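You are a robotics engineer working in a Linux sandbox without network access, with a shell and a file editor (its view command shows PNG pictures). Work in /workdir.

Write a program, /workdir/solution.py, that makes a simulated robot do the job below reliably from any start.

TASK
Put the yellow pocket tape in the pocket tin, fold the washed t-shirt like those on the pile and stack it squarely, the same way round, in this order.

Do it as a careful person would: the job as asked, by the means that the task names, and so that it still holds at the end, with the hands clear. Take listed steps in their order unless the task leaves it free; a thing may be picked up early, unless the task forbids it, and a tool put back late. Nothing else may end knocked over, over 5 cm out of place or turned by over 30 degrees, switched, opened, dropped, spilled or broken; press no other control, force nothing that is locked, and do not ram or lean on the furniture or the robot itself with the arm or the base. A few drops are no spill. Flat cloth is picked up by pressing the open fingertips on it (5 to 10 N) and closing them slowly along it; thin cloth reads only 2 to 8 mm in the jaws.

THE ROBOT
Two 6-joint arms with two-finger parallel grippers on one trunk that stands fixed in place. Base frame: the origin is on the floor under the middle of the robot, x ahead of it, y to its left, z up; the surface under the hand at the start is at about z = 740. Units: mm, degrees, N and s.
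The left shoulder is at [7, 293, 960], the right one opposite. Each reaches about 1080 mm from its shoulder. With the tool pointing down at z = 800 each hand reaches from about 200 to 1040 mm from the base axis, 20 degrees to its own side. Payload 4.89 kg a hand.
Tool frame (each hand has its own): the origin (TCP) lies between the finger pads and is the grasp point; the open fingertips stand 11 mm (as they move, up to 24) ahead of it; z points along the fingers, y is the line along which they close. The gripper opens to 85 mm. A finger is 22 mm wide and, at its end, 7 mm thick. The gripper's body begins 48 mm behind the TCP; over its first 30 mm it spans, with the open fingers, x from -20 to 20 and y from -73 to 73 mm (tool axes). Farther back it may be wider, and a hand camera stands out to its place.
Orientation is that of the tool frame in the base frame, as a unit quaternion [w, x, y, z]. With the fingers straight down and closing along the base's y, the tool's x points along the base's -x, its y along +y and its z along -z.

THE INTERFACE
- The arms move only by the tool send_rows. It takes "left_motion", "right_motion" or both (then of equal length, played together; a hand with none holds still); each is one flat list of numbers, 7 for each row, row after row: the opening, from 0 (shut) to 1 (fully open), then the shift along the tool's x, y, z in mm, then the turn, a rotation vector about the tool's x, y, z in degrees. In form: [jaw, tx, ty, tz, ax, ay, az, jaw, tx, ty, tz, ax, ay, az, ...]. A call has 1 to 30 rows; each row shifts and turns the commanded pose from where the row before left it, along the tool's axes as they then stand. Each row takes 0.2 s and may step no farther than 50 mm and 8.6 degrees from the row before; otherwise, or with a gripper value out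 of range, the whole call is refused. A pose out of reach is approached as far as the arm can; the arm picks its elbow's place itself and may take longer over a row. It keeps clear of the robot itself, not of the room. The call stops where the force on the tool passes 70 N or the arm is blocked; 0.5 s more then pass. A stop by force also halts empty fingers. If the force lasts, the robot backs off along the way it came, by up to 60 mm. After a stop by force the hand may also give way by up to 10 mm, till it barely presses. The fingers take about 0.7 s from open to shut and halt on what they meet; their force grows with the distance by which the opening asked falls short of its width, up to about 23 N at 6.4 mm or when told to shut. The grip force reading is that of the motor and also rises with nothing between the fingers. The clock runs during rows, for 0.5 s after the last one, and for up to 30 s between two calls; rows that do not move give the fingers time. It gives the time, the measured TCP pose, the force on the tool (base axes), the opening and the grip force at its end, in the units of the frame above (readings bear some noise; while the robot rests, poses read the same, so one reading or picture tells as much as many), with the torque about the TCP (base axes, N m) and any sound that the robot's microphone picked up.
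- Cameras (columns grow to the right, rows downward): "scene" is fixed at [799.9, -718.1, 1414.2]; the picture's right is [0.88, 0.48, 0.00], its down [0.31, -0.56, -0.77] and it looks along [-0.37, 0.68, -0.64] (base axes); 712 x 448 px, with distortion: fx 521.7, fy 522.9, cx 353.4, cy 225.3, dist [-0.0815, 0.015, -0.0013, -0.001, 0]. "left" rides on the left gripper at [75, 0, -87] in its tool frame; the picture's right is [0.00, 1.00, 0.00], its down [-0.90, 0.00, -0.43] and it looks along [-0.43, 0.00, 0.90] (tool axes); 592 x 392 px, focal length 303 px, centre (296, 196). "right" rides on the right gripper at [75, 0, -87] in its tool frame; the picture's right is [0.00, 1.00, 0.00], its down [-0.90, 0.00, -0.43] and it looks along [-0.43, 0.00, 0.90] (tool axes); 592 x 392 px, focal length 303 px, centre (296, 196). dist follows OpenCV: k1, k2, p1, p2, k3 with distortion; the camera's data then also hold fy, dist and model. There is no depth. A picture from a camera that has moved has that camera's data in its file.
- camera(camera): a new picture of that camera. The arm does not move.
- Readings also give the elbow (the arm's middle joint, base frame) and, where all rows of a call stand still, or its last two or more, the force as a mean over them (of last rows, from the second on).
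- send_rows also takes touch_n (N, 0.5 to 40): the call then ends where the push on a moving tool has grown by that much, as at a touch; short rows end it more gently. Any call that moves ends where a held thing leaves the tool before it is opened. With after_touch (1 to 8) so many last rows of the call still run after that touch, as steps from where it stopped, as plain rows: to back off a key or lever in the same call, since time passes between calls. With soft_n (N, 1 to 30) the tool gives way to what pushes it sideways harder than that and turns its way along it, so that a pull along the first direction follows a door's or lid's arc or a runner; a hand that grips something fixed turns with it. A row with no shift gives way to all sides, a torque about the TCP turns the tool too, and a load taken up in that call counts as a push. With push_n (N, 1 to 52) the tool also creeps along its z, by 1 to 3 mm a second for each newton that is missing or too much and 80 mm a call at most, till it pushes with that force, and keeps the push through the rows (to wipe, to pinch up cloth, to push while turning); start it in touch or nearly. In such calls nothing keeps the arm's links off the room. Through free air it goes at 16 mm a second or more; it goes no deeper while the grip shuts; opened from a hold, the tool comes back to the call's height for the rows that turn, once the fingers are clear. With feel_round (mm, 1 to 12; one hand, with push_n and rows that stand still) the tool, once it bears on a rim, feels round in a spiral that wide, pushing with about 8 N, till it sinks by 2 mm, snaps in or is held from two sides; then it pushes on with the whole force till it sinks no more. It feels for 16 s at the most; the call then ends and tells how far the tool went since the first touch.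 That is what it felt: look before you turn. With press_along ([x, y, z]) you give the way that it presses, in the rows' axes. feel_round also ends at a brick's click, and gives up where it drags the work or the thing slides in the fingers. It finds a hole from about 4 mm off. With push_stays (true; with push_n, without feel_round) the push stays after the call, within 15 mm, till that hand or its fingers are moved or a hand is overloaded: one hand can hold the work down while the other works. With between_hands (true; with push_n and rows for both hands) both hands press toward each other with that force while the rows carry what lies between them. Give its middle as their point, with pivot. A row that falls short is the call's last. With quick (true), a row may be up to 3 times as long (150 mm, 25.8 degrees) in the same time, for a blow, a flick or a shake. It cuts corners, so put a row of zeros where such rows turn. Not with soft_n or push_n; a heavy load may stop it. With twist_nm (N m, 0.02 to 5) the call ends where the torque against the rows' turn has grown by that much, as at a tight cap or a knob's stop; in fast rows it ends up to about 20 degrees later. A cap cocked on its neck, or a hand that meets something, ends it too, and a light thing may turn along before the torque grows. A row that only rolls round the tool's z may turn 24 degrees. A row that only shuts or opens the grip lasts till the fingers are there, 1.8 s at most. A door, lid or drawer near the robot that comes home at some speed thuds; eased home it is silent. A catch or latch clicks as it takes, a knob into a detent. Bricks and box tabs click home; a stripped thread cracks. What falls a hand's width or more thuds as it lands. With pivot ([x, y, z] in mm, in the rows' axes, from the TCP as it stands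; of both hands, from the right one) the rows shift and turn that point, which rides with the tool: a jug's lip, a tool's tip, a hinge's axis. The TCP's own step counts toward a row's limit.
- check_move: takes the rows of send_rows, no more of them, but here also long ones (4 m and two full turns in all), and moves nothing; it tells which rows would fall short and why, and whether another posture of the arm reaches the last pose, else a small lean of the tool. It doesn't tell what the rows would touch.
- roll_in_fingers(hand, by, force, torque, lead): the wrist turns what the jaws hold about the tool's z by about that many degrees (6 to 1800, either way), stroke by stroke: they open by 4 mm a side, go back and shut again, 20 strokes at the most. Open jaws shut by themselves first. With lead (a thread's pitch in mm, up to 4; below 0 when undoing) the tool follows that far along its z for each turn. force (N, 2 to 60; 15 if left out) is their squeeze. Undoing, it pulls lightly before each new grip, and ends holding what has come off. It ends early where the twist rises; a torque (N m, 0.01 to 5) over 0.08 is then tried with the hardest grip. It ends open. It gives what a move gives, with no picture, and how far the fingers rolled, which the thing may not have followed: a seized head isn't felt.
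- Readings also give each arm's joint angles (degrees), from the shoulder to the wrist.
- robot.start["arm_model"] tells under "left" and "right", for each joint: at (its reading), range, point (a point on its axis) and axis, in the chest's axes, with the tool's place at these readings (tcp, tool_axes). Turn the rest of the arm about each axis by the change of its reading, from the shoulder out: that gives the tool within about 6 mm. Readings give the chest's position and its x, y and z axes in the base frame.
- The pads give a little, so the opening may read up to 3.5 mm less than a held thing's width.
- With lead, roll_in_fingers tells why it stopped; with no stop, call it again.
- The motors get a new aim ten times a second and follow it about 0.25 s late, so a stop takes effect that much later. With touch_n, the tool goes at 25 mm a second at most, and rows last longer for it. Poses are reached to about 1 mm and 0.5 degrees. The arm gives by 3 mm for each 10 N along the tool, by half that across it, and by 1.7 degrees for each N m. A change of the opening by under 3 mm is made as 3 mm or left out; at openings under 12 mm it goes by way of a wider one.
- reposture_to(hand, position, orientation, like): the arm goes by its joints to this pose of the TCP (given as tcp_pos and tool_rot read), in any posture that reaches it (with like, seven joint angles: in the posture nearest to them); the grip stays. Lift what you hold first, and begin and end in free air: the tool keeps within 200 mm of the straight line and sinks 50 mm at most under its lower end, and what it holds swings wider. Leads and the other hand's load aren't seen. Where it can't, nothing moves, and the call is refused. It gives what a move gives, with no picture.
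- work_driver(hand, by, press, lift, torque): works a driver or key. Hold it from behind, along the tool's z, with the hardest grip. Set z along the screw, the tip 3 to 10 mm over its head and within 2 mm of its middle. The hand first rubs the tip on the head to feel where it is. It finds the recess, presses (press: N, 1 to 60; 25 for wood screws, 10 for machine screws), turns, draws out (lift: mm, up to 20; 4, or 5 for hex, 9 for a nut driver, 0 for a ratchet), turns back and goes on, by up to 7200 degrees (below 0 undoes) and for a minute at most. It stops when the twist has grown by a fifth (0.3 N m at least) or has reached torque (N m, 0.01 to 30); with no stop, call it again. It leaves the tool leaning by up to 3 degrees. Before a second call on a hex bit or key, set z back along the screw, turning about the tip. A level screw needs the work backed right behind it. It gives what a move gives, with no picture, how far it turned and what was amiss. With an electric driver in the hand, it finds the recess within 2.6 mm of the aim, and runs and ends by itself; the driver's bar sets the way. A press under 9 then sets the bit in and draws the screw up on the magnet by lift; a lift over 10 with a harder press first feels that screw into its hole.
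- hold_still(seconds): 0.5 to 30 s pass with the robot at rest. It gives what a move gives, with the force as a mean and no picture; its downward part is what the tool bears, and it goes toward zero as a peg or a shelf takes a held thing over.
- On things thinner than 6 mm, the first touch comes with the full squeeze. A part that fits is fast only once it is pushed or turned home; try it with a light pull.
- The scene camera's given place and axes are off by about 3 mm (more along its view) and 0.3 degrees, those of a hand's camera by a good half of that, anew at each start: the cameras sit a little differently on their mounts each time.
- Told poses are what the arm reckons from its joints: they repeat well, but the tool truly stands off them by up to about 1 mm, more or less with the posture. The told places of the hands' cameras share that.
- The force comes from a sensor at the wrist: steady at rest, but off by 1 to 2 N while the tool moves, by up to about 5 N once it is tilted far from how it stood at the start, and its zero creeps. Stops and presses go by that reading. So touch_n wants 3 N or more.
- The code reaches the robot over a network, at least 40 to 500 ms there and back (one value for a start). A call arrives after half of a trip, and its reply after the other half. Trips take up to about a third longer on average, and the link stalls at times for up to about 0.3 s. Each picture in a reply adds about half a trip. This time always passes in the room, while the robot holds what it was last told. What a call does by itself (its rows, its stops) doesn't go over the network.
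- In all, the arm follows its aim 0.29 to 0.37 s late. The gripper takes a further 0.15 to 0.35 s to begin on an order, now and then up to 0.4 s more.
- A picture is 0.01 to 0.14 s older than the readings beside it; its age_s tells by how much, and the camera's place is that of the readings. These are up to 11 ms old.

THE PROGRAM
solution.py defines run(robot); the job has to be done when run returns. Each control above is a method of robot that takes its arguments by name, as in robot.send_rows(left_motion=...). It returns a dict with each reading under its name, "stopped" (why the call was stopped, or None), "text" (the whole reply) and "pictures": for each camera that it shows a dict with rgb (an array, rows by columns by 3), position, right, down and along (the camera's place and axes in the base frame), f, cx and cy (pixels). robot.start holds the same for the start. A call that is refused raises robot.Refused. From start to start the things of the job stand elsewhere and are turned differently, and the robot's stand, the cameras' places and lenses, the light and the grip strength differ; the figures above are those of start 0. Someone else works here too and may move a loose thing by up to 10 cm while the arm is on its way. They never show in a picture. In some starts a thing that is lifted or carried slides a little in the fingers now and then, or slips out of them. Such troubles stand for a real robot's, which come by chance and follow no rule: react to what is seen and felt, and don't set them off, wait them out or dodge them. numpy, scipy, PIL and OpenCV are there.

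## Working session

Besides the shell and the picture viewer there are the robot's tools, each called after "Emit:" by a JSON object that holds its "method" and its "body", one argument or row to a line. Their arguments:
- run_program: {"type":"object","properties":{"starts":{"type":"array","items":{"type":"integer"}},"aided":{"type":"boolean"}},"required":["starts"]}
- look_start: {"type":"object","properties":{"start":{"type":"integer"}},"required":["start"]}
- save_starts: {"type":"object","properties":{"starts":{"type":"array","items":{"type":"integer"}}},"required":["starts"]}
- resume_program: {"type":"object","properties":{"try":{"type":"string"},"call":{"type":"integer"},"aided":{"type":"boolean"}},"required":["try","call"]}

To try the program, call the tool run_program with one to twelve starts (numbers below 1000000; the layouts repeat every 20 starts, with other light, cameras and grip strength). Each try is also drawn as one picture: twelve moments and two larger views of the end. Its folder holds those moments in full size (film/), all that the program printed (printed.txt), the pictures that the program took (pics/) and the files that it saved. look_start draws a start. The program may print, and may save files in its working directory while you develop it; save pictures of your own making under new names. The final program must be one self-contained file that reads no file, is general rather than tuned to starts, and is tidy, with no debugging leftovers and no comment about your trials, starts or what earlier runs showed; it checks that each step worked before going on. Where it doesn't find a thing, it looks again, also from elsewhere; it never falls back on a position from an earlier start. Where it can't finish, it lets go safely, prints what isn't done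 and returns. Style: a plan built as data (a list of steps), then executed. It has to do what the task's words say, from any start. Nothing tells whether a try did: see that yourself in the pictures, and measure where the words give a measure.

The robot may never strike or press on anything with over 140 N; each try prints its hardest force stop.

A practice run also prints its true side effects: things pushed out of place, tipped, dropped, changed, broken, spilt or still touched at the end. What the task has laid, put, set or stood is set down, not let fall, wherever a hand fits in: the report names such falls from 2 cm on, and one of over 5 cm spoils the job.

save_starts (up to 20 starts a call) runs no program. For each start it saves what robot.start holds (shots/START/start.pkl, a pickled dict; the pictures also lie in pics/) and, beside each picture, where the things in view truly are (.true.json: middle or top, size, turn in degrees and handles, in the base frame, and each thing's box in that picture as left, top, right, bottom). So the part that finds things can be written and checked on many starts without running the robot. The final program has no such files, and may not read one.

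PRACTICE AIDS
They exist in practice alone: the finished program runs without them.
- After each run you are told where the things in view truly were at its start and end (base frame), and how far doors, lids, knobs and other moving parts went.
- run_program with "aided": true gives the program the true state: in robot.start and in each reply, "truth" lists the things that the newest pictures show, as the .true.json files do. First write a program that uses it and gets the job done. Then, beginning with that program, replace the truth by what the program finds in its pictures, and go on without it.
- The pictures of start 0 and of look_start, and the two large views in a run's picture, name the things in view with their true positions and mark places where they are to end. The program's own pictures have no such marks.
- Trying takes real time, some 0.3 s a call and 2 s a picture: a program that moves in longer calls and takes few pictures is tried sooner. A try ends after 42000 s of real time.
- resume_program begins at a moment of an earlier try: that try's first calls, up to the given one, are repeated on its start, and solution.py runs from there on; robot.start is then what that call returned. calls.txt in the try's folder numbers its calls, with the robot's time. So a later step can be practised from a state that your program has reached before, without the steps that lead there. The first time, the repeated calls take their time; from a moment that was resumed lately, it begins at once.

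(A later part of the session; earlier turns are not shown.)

```bash
cd /workdir/dev/src; cat a_head.py b_vision.py
```

```text
"""Put the pocket tape in the tin, then fold the t-shirt and stack it on the pile.

The shirt lies face up, so every fold goes under: both hands pinch the fold line,
lift until the cloth hangs and lay it down again.  One hold makes both side folds,
a second one the cross fold, straight onto the pile.  That takes both hands, so a
pile beyond the left hand's reach is slid nearer first and slid back afterwards.

Units are mm and degrees in the base frame.  A thing's pose is (x, y, heading); a
hand's pose is (x, y, z of the shut fingertips, yaw, lean toward x, lean toward y).
"""
import functools
import itertools
from collections import namedtuple

import cv2
import numpy as np
from scipy.optimize import least_squares
from scipy.spatial import ConvexHull
from scipy.spatial.transform import Rotation

BOTH = LEFT, RIGHT = 0, 1
NAMES = ('left', 'right')
TABLE = 740.0                       # height of the work top
CRUISE = TABLE + 120                # fingertips clear everything on it
STROKE = 85.0                       # of the jaws
TIP = 24.0                          # shut fingertips ahead of the TCP
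UP = np.array([0.0, 0.0, 1.0])


class Trouble(Exception):
    """A step did not work out."""


# ---------------------------------------------------------------- plane geometry

def unit(angle):
    angle = np.radians(angle)
    return np.stack([np.cos(angle), np.sin(angle)], -1)


def wrap(angle, period=360):
    return (angle + period / 2) % period - period / 2


def placed(pose, points):
    """Points (along, to the left) of a thing's own frame, in the base frame."""
    pose, points = np.asarray(pose, float)[..., None, :], np.asarray(points, float)
    return (pose[..., :2] + points[..., :1] * unit(pose[..., 2])
            + points[..., 1:2] * unit(pose[..., 2] + 90))


def shifted(pose, along, left):
    return np.r_[placed(pose, [(along, left)])[0], pose[2]]


def above(poses, height):
    return poses + height * np.eye(6)[2]


def relative(pose, point):
    offset = np.asarray(point)[:2] - pose[:2]
    return np.array([offset @ unit(pose[2]), offset @ unit(pose[2] + 90)])


def mirrored(half):
    """A clockwise outline from its left half."""
    return np.array(half + [(s, -t) for s, t in half[::-1] if t], float)


def rectangle(back, front, right, left):
    return np.array([(back, left), (front, left), (front, right), (back, right)], float)


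def separation(first, second):
    """Room between clockwise convex polygons; negative where they overlap."""
    rooms = []
    for own, other in ((first, second), (second, first)):
        edges = np.roll(own, -1, -2) - own
        normals = edges[..., ::-1] * [-1, 1] / np.linalg.norm(edges, axis=-1, keepdims=True)
        depth = other @ normals.swapaxes(-1, -2) - (own * normals).sum(-1)[..., None, :]
        rooms.append(depth.min(-2).max(-1))
    return np.maximum(*rooms)


def between(keys, at):
    """Rows of keys, interpolated at fractional row numbers."""
    keys = np.asarray(keys, float)
    index = np.minimum(np.asarray(at).astype(int), len(keys) - 2)
    part = (at - index).reshape((-1,) + (1,) * (keys.ndim - 1))
    return keys[index] * (1 - part) + keys[index + 1] * part


def finer(keys, parts):
    return between(keys, np.linspace(0, len(keys) - 1, parts * (len(keys) - 1) + 1))


# ---------------------------------------------------------------- seeing

Thing = namedtuple('Thing', 'name colour outline height headings slack')
Edges = namedtuple('Edges', 'near far left')
AHEAD = range(-45, 46, 3)
TAPE = Thing('tape', 'yellow', rectangle(-26, 26, -26, 26), 22, range(-40, 50, 10), 5)
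TIN = Thing('tin', 'metal', rectangle(-65, 65, -50, 50), 28, range(-90, 90, 6), 5)
SHIRT = Thing('shirt', 'cloth', mirrored([(0, 249), (412, 249), (395, 296), (530, 381), (645, 215),
                                          (670, 143), (700, 78), (681, 0)]), 2, AHEAD, 6)
STRIP = Thing('side-folded shirt', 'cloth', mirrored([(0, 140), (668, 140), (700, 78), (681, 0)]),
              10, range(-135, 16, 3), 28)
LAYER = 20                          # thickness of a folded shirt
PILE = Thing('pile', 'cloth', mirrored([(-180, 137), (144, 141), (160, 84), (177, 71), (163, 0)]),
             3 * LAYER - 8, AHEAD, 12)

CELL = 5.0                          # the map of the work top
MAP_ORIGIN = np.array([100.0, -1350.0])
MAP = MAP_ORIGIN + CELL * np.stack(np.mgrid[:240, :440], -1)


def filled(mask):
    out = np.zeros(mask.shape, np.uint8)
    for contour in cv2.findContours(np.uint8(mask), cv2.RETR_EXTERNAL, cv2.CHAIN_APPROX_SIMPLE)[0]:
        cv2.fillConvexPoly(out, cv2.convexHull(contour), 1)
    return out > 0


def opened(mask, size):
    return cv2.morphologyEx(np.uint8(mask), cv2.MORPH_OPEN, np.ones((size, size), np.uint8)) > 0


class View:
    """A hand camera's picture as maps per colour: 1 it is, -1 it is not, 0 hidden."""

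    def __init__(self, picture):
        self.eye = np.array(picture['position'], float)
        self.axes = np.array([picture[k] for k in ('right', 'down', 'along')], float)
        self.focal = picture['f']
        self.centre = np.array([picture['cx'], picture['cy']]) - 0.5
        rgb = cv2.GaussianBlur(np.float32(picture['rgb']) / 255, (0, 0), 0.7)
        hue, saturation, value = cv2.split(cv2.cvtColor(rgb, cv2.COLOR_RGB2HSV))
        cloth = (hue < 33) & (saturation > 0.5) & (value > 0.27)
        top = (hue > 180) & (hue < 240) & (saturation > 0.12) & (value > 0.17)
        yellow = opened((hue > 35) & (hue < 70) & (saturation > 0.4) & (value > 0.3), 2)
        labels = cv2.connectedComponents(np.uint8(opened(~cloth & ~top, 5)))[1]
        border = np.r_[labels[0], labels[-1], labels[:, 0], labels[:, -1]]
        hidden = np.isin(labels, border[border > 0])
        yellow, metal = filled(yellow), filled((labels > 0) & ~hidden)
        self.maps = {'cloth': np.float32(cloth) - top,
                     'top': np.float32(top),
                     'yellow': np.float32(yellow) - (~yellow & ~hidden),
                     'metal': np.float32(metal) - (~metal & ~hidden)}

    def sample(self, colour, points, z):
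        z = np.broadcast_to(z, points.shape[:-1])[..., None]
        ray = (np.concatenate([points, z], -1) - self.eye) @ self.axes.T
        pixels = np.float32(self.centre + self.focal * ray[..., :2] / np.maximum(ray[..., 2:], 1))
        return cv2.remap(self.maps[colour], pixels[..., 0], pixels[..., 1], cv2.INTER_LINEAR)


def mosaic(views, colour, z):
    layers = np.array([view.sample(colour, MAP, z) for view in views])
    return np.float32(layers.sum(0) / np.maximum(np.abs(layers).sum(0), 1))


def rim_points(outline):
    """Points spaced along an outline, clear of its corners, and their outward normals."""
    spacing = np.ptp(outline[:, 1]) / 14
    points, normals = [], []
    for start, end in zip(outline, np.roll(outline, -1, 0)):
        length = np.linalg.norm(end - start)
        way = (end - start) / length
        for along in np.linspace(8, length - 8, max(2, int(length / spacing))):
            points.append(start + along * way)
            normals.append((-way[1], way[0]))
    return np.array(points), np.array(normals)


def edge_offsets(views, thing, pose, reach):
    """How far outside each rim point the pictures show the edge: nan hidden, inf missing."""
    points, normals = rim_points(thing.outline)
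    points, normals = placed(pose, points), placed((0, 0, pose[2]), normals)
    steps = np.arange(-reach - 8, reach + 8.5)
    lines = points[:, None] + steps[:, None] * normals[:, None]
    total, weight, missing = np.zeros((3, len(points)))
    for view in views:
        facing = ((view.eye[:2] - points) * normals).sum(1) > 0
        z = TABLE + np.where(facing, min(8, thing.height / 4), thing.height)
        values = view.sample(thing.colour, lines, z[:, None])
        inner = values.cumsum(1)
        near_best = inner > inner.max(1, keepdims=True) - 0.5
        edge = (near_best * (steps + 0.5)).sum(1) / near_best.sum(1)
        depth = edge[:, None] - steps
        inside, outside = ((values * band).sum(1) / np.maximum(band.sum(1), 1)
                           for band in (np.abs(depth - 6) < 3, np.abs(depth + 6) < 3))
        clear = (inside > 0.5) & (outside < -0.5)
        trust = clear * np.where(facing & (thing.height > 15), 0.1, 1)
        total, weight = total + trust * edge, weight + trust
        missing += np.abs(values.mean(1)) > 0.85
    return np.where(weight > 0, total / np.maximum(weight, 1e-9), np.where(missing, np.inf, np.nan))


def refine(views, thing, pose):
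    """Fit the outline to the edges near it; None if they don't bear it out."""
    points, normals = rim_points(thing.outline)
    size = np.abs(points).max()
    turn = (points[:, 0] * normals[:, 1] - points[:, 1] * normals[:, 0]) / size
    effect = np.c_[normals, turn]
    for reach in (14, 10, 6, 6):
        offsets = edge_offsets(views, thing, pose, thing.slack + reach)
        seen = np.isfinite(offsets)
        if seen.mean() < 0.35 or np.linalg.svd(effect[seen], compute_uv=False)[-1] < 0.5:
            return None
        change = least_squares(lambda c: effect[seen] @ c - offsets[seen], np.zeros(3),
                               loss='soft_l1', f_scale=thing.slack / 2).x
        pose = shifted(pose, *change[:2]) + [0, 0, np.degrees(change[2] / size)]
    return pose if (np.abs(offsets[~np.isnan(offsets)]) < thing.slack).mean() > 0.75 else None


def locate(views, thing, near=None):
    """Search the map for the thing's outline and fit it; None if it isn't in these views."""
    plan = mosaic(views, thing.colour, TABLE + thing.height * 0.7)
    half = int(np.linalg.norm(thing.outline, axis=1).max() / CELL) + 6
    band = np.ones((7, 7), np.uint8)
    best = (-np.inf, None)
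    for heading in thing.headings:
        shape = np.zeros((2 * half + 1,) * 2, np.uint8)
        corners = half + placed((0, 0, heading), thing.outline)[:, ::-1] / CELL
        cv2.fillPoly(shape, [np.int32(np.round(corners))], 1)
        stamp = 2 * np.float32(shape) - cv2.erode(shape, band) - cv2.dilate(shape, band)
        score = cv2.filter2D(plan, -1, stamp, borderType=cv2.BORDER_CONSTANT) / np.abs(stamp).sum()
        if near is not None:
            score -= np.linalg.norm(MAP + placed((0, 0, heading), [thing.outline.mean(0)]) - near, axis=-1) > 200
        if score.max() > best[0]:
            best = score.max(), np.r_[MAP[np.unravel_index(score.argmax(), score.shape)], heading]
    return refine(views, thing, best[1])


def table_edges(views):
    """How far the work top shows toward the robot, away from it and to the left."""
    shown = opened(mosaic(views, 'top', TABLE) > 0.5, 5) | (mosaic(views, 'cloth', TABLE) > 0.9)
    labels = cv2.connectedComponents(np.uint8(opened(shown, 5)))[1]
    table = labels == np.bincount(labels[labels > 0], minlength=1).argmax()
    x, y = MAP[table.sum(1) * CELL > 250, 0, 0], MAP[0, table.sum(0) * CELL > 250, 1]
    return Edges(x.min(), x.max(), y.max()) if len(x) and len(y) else None
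```

```bash
cd /workdir/dev/src; cat c_arm.py d_plan.py
```

```text
# ---------------------------------------------------------------- the arms

SHOULDERS = np.array([(60, 420, 960), (60, -420, 960)], float)
UPPER_ARM, FOREARM, WRIST_ASIDE, WRIST_BACK, HAND = 425, 392, 134, 100, 242
LINK_RADII = np.array([78, 66, 55, 64, 30, 26, 34, 38, 41, 15, 10.0])
FINGERS_DOWN = Rotation.from_quat([0, 1, 0, 0])
CAMERA = np.array([75, 0, -87 - TIP])         # from the fingertips, tool axes
PARKED = np.array([(450, 330, 1000, 0, 0, 0), (450, -680, 1000, 0, 0, 0)], float)


def leaning(lean):
    return Rotation.from_rotvec(np.stack([lean[..., 1], -lean[..., 0], 0 * lean[..., 0]], -1), degrees=True)


def tool_frame(pose):
    """TCP and orientation of hand poses."""
    turn = leaning(pose[..., 4:]) * Rotation.from_rotvec(pose[..., 3:4] * UP, degrees=True) * FINGERS_DOWN
    return pose[..., :3] - turn.apply(TIP * UP), turn


def hand_pose(tcp, turn, near_yaw):
    along = turn.apply(UP)
    aside = np.linalg.norm(along[:2])
    lean = along[:2] * np.degrees(np.arctan2(aside, -along[2])) / max(aside, 1e-9)
    ahead = (leaning(lean).inv() * turn).apply([-1, 0, 0])
    yaw = near_yaw + wrap(np.degrees(np.arctan2(ahead[1], ahead[0])) - near_yaw)
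    return np.r_[tcp + TIP * along, yaw, lean]


def bearing(hand, point):
    offset = point[..., :2] - SHOULDERS[hand, :2]
    return np.degrees(np.arctan2(offset[..., 1], offset[..., 0]))


def posture(hand, poses):
    """The links as segments, the reach to spare and the last joint's angle for hand poses."""
    tcp, turn = tool_frame(poses)
    mirror = np.array([1, 1 if hand == RIGHT else -1, 1])
    tcp = (tcp - SHOULDERS[hand]) * mirror
    x, y, z = (turn.apply(axis) * mirror for axis in np.eye(3))
    wrist = tcp - HAND * z
    radius = np.hypot(wrist[:, 0], wrist[:, 1])
    swing = np.degrees(np.arctan2(wrist[:, 1], wrist[:, 0]) - np.arcsin(np.minimum(1, WRIST_ASIDE / radius)))
    out = np.c_[unit(swing), 0 * swing]
    side = np.cross(UP, out)
    last = np.cross(z, side)
    last /= np.linalg.norm(last, axis=1, keepdims=True)
    end = wrist - WRIST_BACK * last
    span = np.hypot((end * out).sum(1), end[:, 2])
    bend = np.clip((UPPER_ARM ** 2 + span ** 2 - FOREARM ** 2) / (2 * UPPER_ARM * span), -1, 1)
    rise = (np.arctan2(end[:, 2], (end * out).sum(1)) + np.arccos(bend))[:, None]
    elbow = UPPER_ARM * (np.cos(rise) * out + np.sin(rise) * UP)
    links = [(0 * out - 100 * UP, 0 * out + 20 * UP), (38 * side, 168 * side),
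             (141 * side, elbow + 141 * side), (elbow + 27 * side, elbow + 193 * side),
             (elbow + 7 * side, end - 124 * side), (end - 141 * side, end - 7 * side),
             (end - 31 * last, wrist + 9 * last), (wrist - 33 * z, tcp - 87 * z),
             (tcp - 40 * z - 40 * y, tcp - 40 * z + 40 * y), (tcp - 60 * z, tcp + 15 * z),
             (tcp - 100 * z - 68 * x, tcp - 88 * z + 94 * x)]
    twist = np.degrees(np.arctan2((np.cross(x, last) * z).sum(1), -(last * x).sum(1)))
    upright = swing - mirror[1] * poses[:, 3]
    spare = np.min([UPPER_ARM + FOREARM - span, span - 150, radius - 170], 0)
    return ((np.array(links) * mirror + SHOULDERS[hand]).transpose(2, 0, 1, 3), spare,
            upright + wrap(twist - upright))


def link_gap(first, second):
    points = first[:, :, None, 0] + np.linspace(0, 1, 9)[:, None] * np.diff(first, axis=2)
    way = np.diff(second, axis=2)[:, None, None, :, 0]
    offset = points[:, :, :, None] - second[:, None, None, :, 0]
    part = np.clip((offset * way).sum(-1) / (way * way).sum(-1), 0, 1)
    distance = np.linalg.norm(offset - part[..., None] * way, axis=-1).min(2)
    return (distance - LINK_RADII[:, None] - LINK_RADII).min((1, 2))


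def margins(path, far_edge):
    """Room (mm) at poses of both hands: between the arms, in reach, at the wrist's end, to the wall."""
    arms = [posture(hand, path[:, hand]) for hand in BOTH]
    rooms = [link_gap(arms[LEFT][0], arms[RIGHT][0])]
    for links, spare, twist in arms:
        rooms += [spare, 3 * (172 - np.abs(twist)),
                  far_edge + 75 - (links[..., 0] + LINK_RADII[:, None]).max((1, 2))]
    return np.stack(rooms, 1)


def view_pose(hand, target, height, yaw):
    """A reachable pose that shows the target clear of the fingers, from as near above as can be."""
    inward = -unit(bearing(hand, target))
    yaw = bearing(hand, target) + wrap(yaw - bearing(hand, target))
    for back in range(0, 700, 20):
        lean = -inward * np.degrees(np.arctan2(back, height)) - 14 * unit(yaw)
        pose = np.r_[target[:2] + back * inward, TABLE + height, yaw, lean]
        pose[:3] -= tool_frame(pose)[1].apply(CAMERA)
        if posture(hand, pose[None])[1][0] > 20:
            return pose
    raise Trouble('there is no place to look from')


# ---------------------------------------------------------------- planning the folds

# A fold is a list of stations for the line between the two pinches, first in the frame
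# of what is picked up and then in that of where it is laid: along, to the left, height,
# turn of the line (from the left hand to the right one) and the fingers' roll across it.
Fold = namedtuple('Fold', 'span lift lay moves')
SIDE_FOLDS = Fold(605, [(332, 150, 2, 0, 0), (340, -50, 530, -45, 0)],
                  [(332, 55, 530, -2.2, 0), (332, -197, 272, -2.2, 0), (332, -137, 265, -2.2, 0),
                   (332, 118, 16, 0, 0), (332, 143, 10, 0, 0)],
                  [(1, 40, 0), (2, 35, 1.5), (4, 25, 0), (6, 25, 0)])
CROSS_FOLD = Fold(220, [(320, 0, 5, -90, 0), (320, 0, 400, -90, 0)],
                  [(185, 0, 395, -90, 20), (-155, 0, 40, -90, 20), (-178, 0, 25, -90, 20)],
                  [(1, 35, 0), (2, 35, 1.5), (4, 25, 0)])
PILE_HALF = np.array([186.0, 143.0])
PUSH_SHARE = 0.85
SLAB_FRONT = 160                    # of the robot's own mounting slab


def stations(source, target, fold, floor):
    def rows(pose, table, base):
        table = np.array(table, float)
        out = np.broadcast_to(table, np.shape(pose)[:-1] + table.shape).copy()
        out[..., :2] = placed(pose, table)
        out[..., 2] += base
        out[..., 3] += np.asarray(pose)[..., 2:]
        return out
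    return rows(source, fold.lift, TABLE), rows(target, fold.lay, floor)


def fingertips(rows, span):
    half = np.concatenate([unit(rows[..., 3]) * span / 2, 0 * rows[..., :1]], -1)
    return np.stack([rows[..., :3] - half, rows[..., :3] + half], -2)


def lean_limit(z):
    return np.clip(28 + (z - TABLE) / 11, 28, 60)


def rough_reach(rows, span):
    """Reach to spare over a set of stations, with both hands leaning out as far as they may."""
    tips = fingertips(rows, span) - SHOULDERS
    distance = np.linalg.norm(tips[..., :2], axis=-1)
    z = rows[..., 2:3]
    in_line = np.abs((tips[..., :2] * unit(rows[..., 3:4])).sum(-1)) / distance
    rise = np.radians(np.where(z < TABLE + 8, 22 * in_line, lean_limit(z) - 4)) - np.arctan2(HAND + TIP, WRIST_BACK)
    hand = np.hypot(HAND + TIP, WRIST_BACK)
    out = np.sqrt((UPPER_ARM + FOREARM) ** 2 - (tips[..., 2] - hand * np.sin(rise)) ** 2) + hand * np.cos(rise)
    return (np.hypot(out, WRIST_ASIDE) - distance).min((-1, -2))


def plan_fold(source, target, fold, floor, far_edge):
    """Both hands' poses along a fold, four to a leg, and the room that they leave."""
    rows = np.vstack(stations(source, target, fold, floor))
    dense = finer(rows, 4)
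    tips = fingertips(dense, fold.span)
    along, across = unit(dense[:, 3:4]), unit(dense[:, 3:4] + 90)
    firm = np.where(rows[:, 2] < floor + 60, 0.3, 0.04)[:, None, None]

    def path(turns, flips):
        """Turns are pitch along the line, roll across it and skew, for each station and hand."""
        turns = turns.reshape(-1, 2, 3).copy()
        turns[0, :, 1] = 0                  # both fingertips must meet the cloth together
        turns = finer(turns, 4)
        yaw = dense[:, 3:4] + flips + turns[..., 2]
        return np.concatenate([tips, yaw[..., None], turns[..., :1] * along + turns[..., 1:2] * across], -1)

    def cost(turns, flips):
        poses = path(turns, flips)
        poses = np.r_[above(poses[:1], 45), poses[::2]]
        turns = turns.reshape(-1, 2, 3)
        wanted = np.stack(np.broadcast_arrays(turns[0, :, 0], rows[:, 4:], 0), -1)
        steep = np.linalg.norm(poses[..., 4:], axis=-1) - lean_limit(poses[..., 2])
        return np.r_[np.maximum(0, 25 - margins(poses, far_edge)).ravel(), 2 * np.maximum(0, steep).ravel(),
                     (firm * (turns - wanted) * [1, 1, 3]).ravel(), 0.3 * turns[0, :, 0],
                     0.05 * np.diff(turns, axis=0).ravel()]

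    choices = []
    for hand in BOTH:
        twists = {flip: np.abs(dense[:, 3] + flip - bearing(hand, tips[:, hand])).max() for flip in (0, 180, -180)}
        choices.append([flip for flip in twists if twists[flip] <= max(150, min(twists.values()) + 20)])
    fits = []
    for flips, pitch in itertools.product(itertools.product(*choices), (0, -22)):
        start = np.zeros((len(rows), 2, 3))
        start[:2, :, 0] = pitch, -pitch
        fits.append((least_squares(cost, start.ravel(), args=(flips,), x_scale=10, ftol=0.01, max_nfev=30), flips))
    fit, flips = min(fits, key=lambda item: item[0].cost)
    poses = path(fit.x, flips)
    return poses, margins(poses, far_edge).min(1)


def push_poses(pile, goal, lean):
    """The right hand's poses for a push through the pile's middle: ready, in touch, at the end, away."""
    along, left = relative(pile, goal)
    inward = np.sign(left) * unit(pile[2] + 90)
    offset = np.clip(-PILE_HALF[1] * along / max(abs(left), 1), -70, 70) * PUSH_SHARE
    contact = shifted(pile, offset, 0)[:2] - (PILE_HALF[1] + 11) * inward
    spots = contact + np.outer([0, 0, 1, 1], goal[:2] - pile[:2]) - np.outer([24, 0, 0, 24], inward)
    return [np.r_[spot, TABLE - 6, pile[2] - 90, lean * inward] for spot in spots]


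def swept_by(pile, goal):
    """The area that the pile and the pushing fingers pass over."""
    length, width = PILE_HALF
    corners = placed([pile, goal], rectangle(-length, length + 15, -width, width)).reshape(-1, 2)
    return corners[ConvexHull(corners).vertices[::-1]]


def plan_layout(shirt, tin, pile, floor, edges):
    """The side folds, where they lay the shirt, and where the pile has to stand for the cross fold."""
    tin = placed(tin, TIN.outline)
    grid = np.stack(np.meshgrid(np.arange(edges.near + 130, edges.far - 130, 12), np.arange(-500, 500, 20),
                                np.arange(-110, -14, 5)), -1).reshape(-1, 3)
    strips = np.c_[placed(grid, [(-340, 0)])[:, 0], grid[:, 2]]
    areas = placed(strips, rectangle(-5, 700, -145, 145))
    x, y = areas.T
    lay = stations(shirt, strips, SIDE_FOLDS, TABLE)[1]
    rooms = np.min([separation(areas, tin), x.min(0) - edges.near + 15, edges.far + 15 - x.max(0),
                    edges.left + 15 - y.max(0), rough_reach(lay, SIDE_FOLDS.span),
                    fingertips(lay, SIDE_FOLDS.span)[..., 0].min((1, 2)) - SLAB_FRONT,
                    rough_reach(stations(strips, pile, CROSS_FOLD, floor)[0], CROSS_FOLD.span)], 0)
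    strips, areas, rooms = strips[rooms > 5], areas[rooms > 5], rooms[rooms > 5]
    spots, scores = [], []
    for left, skew in [(0, 0), *itertools.product(range(40, 760, 20), range(-16, 32, 4))]:
        spot = shifted(pile, -left * np.tan(np.radians(skew)), left)
        swept = swept_by(pile, spot)
        room = min(45, rough_reach(stations(shirt, spot, CROSS_FOLD, floor)[1], CROSS_FOLD.span))
        if left:
            room = min(room, swept[:, 0].min() - max(edges.near - 70, SLAB_FRONT), separation(swept, tin) - 40,
                       15 + posture(RIGHT, np.array(push_poses(pile, spot, 0)))[1].min())
        if room > 5:
            clear = separation(areas, swept)
            spots.append(spot)
            scores.append(np.where(clear > 12, np.minimum(room, np.minimum(rooms, clear)), -np.inf)
                          + 0.02 * np.minimum(rooms, 100) - 0.015 * left - 0.02 * skew ** 2)
    spots, scores = np.array(spots), np.array(scores)
    best_room, best = 3, None
    for _ in range(10):
        if best_room > 18 or not np.isfinite(scores).any():
            break
        i, j = np.unravel_index(scores.argmax(), scores.shape)
        sides, side_rooms = plan_fold(shirt, strips[j], SIDE_FOLDS, TABLE, edges.far)
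        cross_rooms = plan_fold(strips[j], spots[i], CROSS_FOLD, floor, edges.far)[1]
        at_strip, at_spot = min(*side_rooms, *cross_rooms[:6]), cross_rooms[6:].min()
        if min(at_strip, at_spot) > best_room:
            best_room, best = min(at_strip, at_spot), (sides, strips[j], spots[i])
        if at_strip < at_spot:
            scores[:, np.abs(areas - areas[j]).max((1, 2)) < 50] = -np.inf
        else:
            scores[np.abs(spots - spots[i]).max(1) < 35] = -np.inf
    if best is None:
        raise Trouble('there is no room within reach of both hands to fold the shirt')
    return best
```

```bash
cd /workdir/dev/src; cat e_hands.py f_job.py
```

```text
# ---------------------------------------------------------------- moving

def paced(keys, step, ramp):
    """Poses along the keys, a row apart, that start and end gently."""
    dense = finer(keys, 12)
    lengths = []
    for hand in BOTH:
        tcp, turn = tool_frame(dense[:, hand])
        lengths += [np.linalg.norm(np.diff(tcp, axis=0), axis=1) / step,
                    np.degrees((turn[:-1].inv() * turn[1:]).magnitude()) / 7.5]
    covered = np.r_[0, np.cumsum(np.max(lengths, 0) + 1e-6)]
    for count in itertools.count(1):
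        speed = np.minimum(1, np.minimum(np.arange(1, count + 1), np.arange(count, 0, -1)) / ramp)
        if speed.sum() >= covered[-1]:
            at = np.interp(speed.cumsum() / speed.sum() * covered[-1], covered, np.arange(len(dense)))
            return between(dense, at)


def raised(poses):
    """Both hands' poses at cruising height or above, drawn in where that is out of reach."""
    poses = poses.copy()
    for hand, pose in enumerate(poses):
        if pose[2] < CRUISE:
            pose[2] = CRUISE
            pose[:2] -= max(0, 8 - posture(hand, pose[None])[1][0]) * unit(bearing(hand, pose))
    return poses


class Hands:
    """Moves the arms through hand poses, and reads and looks with them."""

    def __init__(self, robot):
        self.robot = robot
        self.far_edge = 1000.0
        self.poses = np.zeros((2, 6))
        self.note(robot.start)
        self.jaws = [min(1.0, self.width(hand) / STROKE) for hand in BOTH]

    def note(self, readings):
        self.readings = readings
        self.poses = np.array([hand_pose(*self.frame(hand), self.poses[hand, 3]) for hand in BOTH])

    def frame(self, hand):
        rotation = Rotation.from_quat(np.roll(self.readings[NAMES[hand] + '_tool_rot'], -1))
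        return np.array(self.readings[NAMES[hand] + '_tcp_pos'], float), rotation

    def width(self, hand):
        return self.readings[NAMES[hand] + '_grip_width']

    def send(self, motions, **options):
        self.note(self.robot.send_rows(**{NAMES[hand] + '_motion': np.round(rows, 3).ravel().tolist()
                                          for hand, rows in motions.items()}, **options))
        return self.readings['stopped']

    def grip(self, hands, openings, **options):
        """Take the jaws through these openings where they stand."""
        stopped = self.send({hand: [(opening, 0, 0, 0, 0, 0, 0) for opening in openings] for hand in hands},
                            **options)
        for hand in hands:
            self.jaws[hand] = openings[-1]
        if stopped:
            raise Trouble(stopped)

    def follow(self, keys, step=45, ramp=2, hands=BOTH, **options):
        """Move through poses of both hands; tells whether a touch that was asked for ended it."""
        path = paced(np.array([self.poses, *keys]), step, ramp)
        for part in np.array_split(path, -(-len(path) // 30)):
            motions = {}
            for hand in hands:
                tcp, turn = tool_frame(np.vstack([self.poses[hand], part[:, hand]]))
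                back = turn[:-1].inv()
                motions[hand] = np.c_[np.full(len(part), self.jaws[hand]), back.apply(np.diff(tcp, axis=0)),
                                      (back * turn[1:]).as_rotvec(degrees=True)]
            stopped = self.send(motions, **options)
            if stopped and 'touch_n' in options and 'as was asked' in stopped:
                return True
            if stopped:
                raise Trouble(stopped)
            if np.abs(self.poses - part[-1]).max() > 15:
                raise Trouble('an arm fell short of its aim')
        return False

    def move(self, hand, *poses, **options):
        """Move one hand straight through poses."""
        keys = np.tile(self.poses, (len(poses), 1, 1))
        keys[:, hand] = poses
        return self.follow(keys, hands=[hand], **options)

    def travel(self, goals):
        """Bring hands to poses, over the things and round each other."""
        end = np.array([goals.get(hand, self.poses[hand]) for hand in BOTH])
        if margins(end[None], self.far_edge)[0, 0] < 50:
            end = np.array([goals.get(hand, PARKED[hand]) for hand in BOTH])
        stops = np.array([self.poses, raised(self.poses), PARKED, raised(end), end])
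        onward = [(0, 1), (1, 2, 3), (2, 3), (3, 4), (4,)]

        @functools.cache
        def route(at):
            """The cost and the keys of the best way on, with each hand at one of its stops."""
            ways = []
            for after in itertools.product(onward[at[LEFT]], onward[at[RIGHT]]):
                if after != at:
                    leg = np.array([stops[at, BOTH], stops[after, BOTH]])
                    tight = np.maximum(0, 25 - margins(finer(leg, 12), self.far_edge)[1:])
                    length = np.linalg.norm(leg[1] - leg[0], axis=1).max() + 5
                    cost, keys = route(after)
                    ways.append((cost + length * (1 + (tight ** 2).mean()), [leg[1], *keys]))
            return min(ways, key=lambda way: way[0], default=(0, []))
        self.follow(route((0, 0))[1])

    def picture(self, hand):
        return View(self.robot.camera(camera=NAMES[hand])['pictures'][NAMES[hand]])

    def look(self, targets, height, yaw=0):
        """Views of one point for each hand that is given one."""
        self.travel({hand: view_pose(hand, np.asarray(target, float), height, yaw)
                     for hand, target in targets.items()})
        return [self.picture(hand) for hand in targets]

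    def withdraw(self):
        """Draw low hands back along their fingers, then up a little."""
        back = self.poses.copy()
        low = back[:, 2:3] < CRUISE
        back[:, :3] -= low * tool_frame(back)[1].apply(35 * UP)
        self.follow([back, above(back, 25 * low)], step=30)


# ---------------------------------------------------------------- the job

SURVEY = [{LEFT: (480, 170), RIGHT: (480, -720)}, {LEFT: (760, -20), RIGHT: (760, -520)},
          {LEFT: (640, 380), RIGHT: (600, -950)}, {LEFT: (420, -100), RIGHT: (380, -900)}]
TAPE_WIDTH = 52
PINCH_OPENING = 0.5
PUSH_LEAN = 10


class Job:
    """What is known of the things, and the steps that change them."""

    def __init__(self, robot):
        self.hands = Hands(robot)
        self.floor = TABLE + 3 * LAYER
        self.home = None

    def survey(self):
        """Find everything, from more places as long as something is missing."""
        views = []
        for number, targets in enumerate(SURVEY):
            views += self.hands.look(targets, 520)
            if number == 0:
                continue
            found = [locate(views, thing) for thing in (TAPE, TIN, SHIRT, PILE)]
            self.edges = table_edges(views)
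            if self.edges and all(pose is not None for pose in found):
                self.tape, self.tin, self.shirt, self.pile = found
                self.hands.far_edge = self.edges.far
                return
        raise Trouble('the tape, the tin, the shirt and the pile are not all to be seen')

    def find(self, thing, near, hand, height):
        """Look at a thing afresh where it was, and from elsewhere if it doesn't show there."""
        middle = placed(near, [thing.outline.mean(0)])[0]
        views = []
        for aside, higher, yaw in [(0, 0, 0), (0, 150, 0), (-150, 150, -30), (150, 150, 30)]:
            views += self.hands.look({hand: middle + (0, aside)}, min(560, height + higher), yaw)
            pose = locate(views, thing, middle)
            if pose is not None:
                return pose
        raise Trouble(f'the {thing.name} is not to be seen')

    # ------------------------------------------------------------ the tape

    def tape_in_tin(self):
        self.tin = self.find(TIN, self.tin, LEFT, 380)
        self.tape = self.find(TAPE, self.tape, LEFT, 280)
        return (np.abs(relative(self.tin, self.tape)) < TIN.outline.max(0) - 20).all()

    def put_tape(self):
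        hands = self.hands
        for _ in range(5):
            if self.tape_in_tin():
                return
            try:
                self.carry_tape()
            except Trouble as trouble:
                print('The tape needs another try:', trouble)
            hands.grip([LEFT], [0.78])
            hands.withdraw()
        if not self.tape_in_tin():
            raise Trouble('the tape is not in the tin')

    def carry_tape(self):
        hands = self.hands
        tin = placed(self.tin, TIN.outline)
        yaws = wrap(self.tape[2], 90) + np.array([0, -90, 90])
        yaw = max(yaws, key=lambda yaw: min(15, separation(
            placed((*self.tape[:2], yaw), rectangle(-12, 12, -55, 55)), tin)))
        grasp = np.r_[self.tape[:2], TABLE + 3, yaw, 0, 0]
        target = np.r_[self.tin[:2], TABLE + 3, yaw + wrap(self.tin[2] + 90 - yaw, 180), 0, 0]
        hands.jaws[LEFT] = 0.95
        hands.travel({LEFT: above(grasp, 40)})
        if hands.move(LEFT, grasp, step=5, ramp=1, touch_n=5):
            raise Trouble('a finger met something on the way down')
        hands.grip([LEFT], [0.5])
        if abs(hands.width(LEFT) - TAPE_WIDTH) > 6:
            raise Trouble('the jaws did not close on it')
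        hands.move(LEFT, above(grasp, 45), above(target, 45), step=30)
        hands.move(LEFT, above(target, -6), step=4, ramp=1, touch_n=4)
        if hands.poses[LEFT, 2] > target[2] + 17:
            hands.move(LEFT, above(target, 45), above(grasp, 45), step=30)
            hands.move(LEFT, above(grasp, -6), step=4, ramp=1, touch_n=4)
            raise Trouble('it met the rim of the tin')
        self.tape = self.tin

    # ------------------------------------------------------------ the shirt

    def pinch(self, poses):
        """Press the open fingertips of both hands on the cloth and shut them along it."""
        hands = self.hands
        for attempt in range(3):
            start = poses.copy()
            start[:, 2] += 3 + 11 * np.sin(np.radians(np.linalg.norm(poses[:, 4:], axis=1)))
            opening = PINCH_OPENING + 0.125 * attempt
            hands.jaws = [opening, opening]
            hands.travel(dict(enumerate(above(start, 25))))
            hands.follow([start], step=10, ramp=1)
            hands.grip(BOTH, [opening] * 3 + [*np.arange(opening, -0.1, -0.125), 0], push_n=7 + attempt)
            if min(map(hands.width, BOTH)) > 1.5:
                return
            self.release()
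        raise Trouble('the cloth could not be pinched')

    def release(self):
        self.hands.grip(BOTH, [0.4])
        self.hands.withdraw()

    def fold(self, path, fold):
        self.pinch(path[0])
        first = 0
        for last, step, rest in fold.moves:
            self.hands.follow(path[4 * first + 1:4 * last + 1], step=step, ramp=5)
            if min(map(self.hands.width, BOTH)) < 1:
                raise Trouble('the cloth slipped out of a hand')
            if rest:
                self.hands.note(self.hands.robot.hold_still(seconds=rest))
            first = last
        self.release()

    def fold_sides(self):
        path, self.strip, self.spot = plan_layout(self.shirt, self.tin, self.pile, self.floor, self.edges)
        self.fold(path, SIDE_FOLDS)

    def check_strip(self):
        self.strip = self.find(STRIP, self.strip, RIGHT, 520)

    def fold_onto_pile(self):
        path, rooms = plan_fold(self.strip, self.pile, CROSS_FOLD, self.floor, self.edges.far)
        if rooms.min() < -5:
            raise Trouble('the hands cannot both reach the pile')
        self.fold(path, CROSS_FOLD)

    # ------------------------------------------------------------ the pile

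    def see_pile(self):
        self.pile = self.find(PILE, self.pile, RIGHT, 480)

    def slide_pile(self, goal, lean):
        """Push the pile sideways to a place, with two fingertips low on its side."""
        hands = self.hands
        ready, start, end, away = push_poses(self.pile, goal, lean)
        hands.jaws[RIGHT] = 1.0
        hands.travel({RIGHT: above(ready, 95)})
        hands.move(RIGHT, above(ready, 20), step=20)
        if hands.move(RIGHT, ready, step=5, ramp=1, touch_n=4):
            raise Trouble('a finger met something beside the pile')
        hands.move(RIGHT, start, step=8, ramp=1)
        hands.move(RIGHT, end, step=22, ramp=4)
        hands.move(RIGHT, away, above(away, 100), step=30)
        self.pile = np.r_[goal[:2], self.pile[2]]
        self.see_pile()

    def fetch_pile(self):
        self.see_pile()
        self.home = self.pile
        if np.linalg.norm(relative(self.pile, self.spot)) > 20:
            self.slide_pile(self.spot, 0)

    def return_pile(self):
        if np.linalg.norm(relative(self.pile, self.home)) > 20:
            self.slide_pile(self.home, PUSH_LEAN)
        if np.linalg.norm(relative(self.pile, self.home)) > 35:
            raise Trouble('the pile is not back in its place')

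    def finish(self):
        self.hands.travel(dict(enumerate(PARKED)))


PLAN = [('find the things', Job.survey),
        ('put the tape in the tin', Job.put_tape),
        ('fold the sides of the shirt under', Job.fold_sides),
        ('check the side folds', Job.check_strip),
        ('slide the pile within reach of both hands', Job.fetch_pile),
        ('fold the shirt across onto the pile', Job.fold_onto_pile),
        ('look at the stack', Job.see_pile),
        ('slide the pile back to its place', Job.return_pile),
        ('take the hands clear', Job.finish)]


def run(robot):
    job = Job(robot)
    for number, (_, step) in enumerate(PLAN):
        try:
            step(job)
        except (Trouble, robot.Refused) as trouble:
            print('Stopped:', trouble)
            print('Not done:', '; '.join(name for name, _ in PLAN[number:]))
            return
    print('Done.')
```

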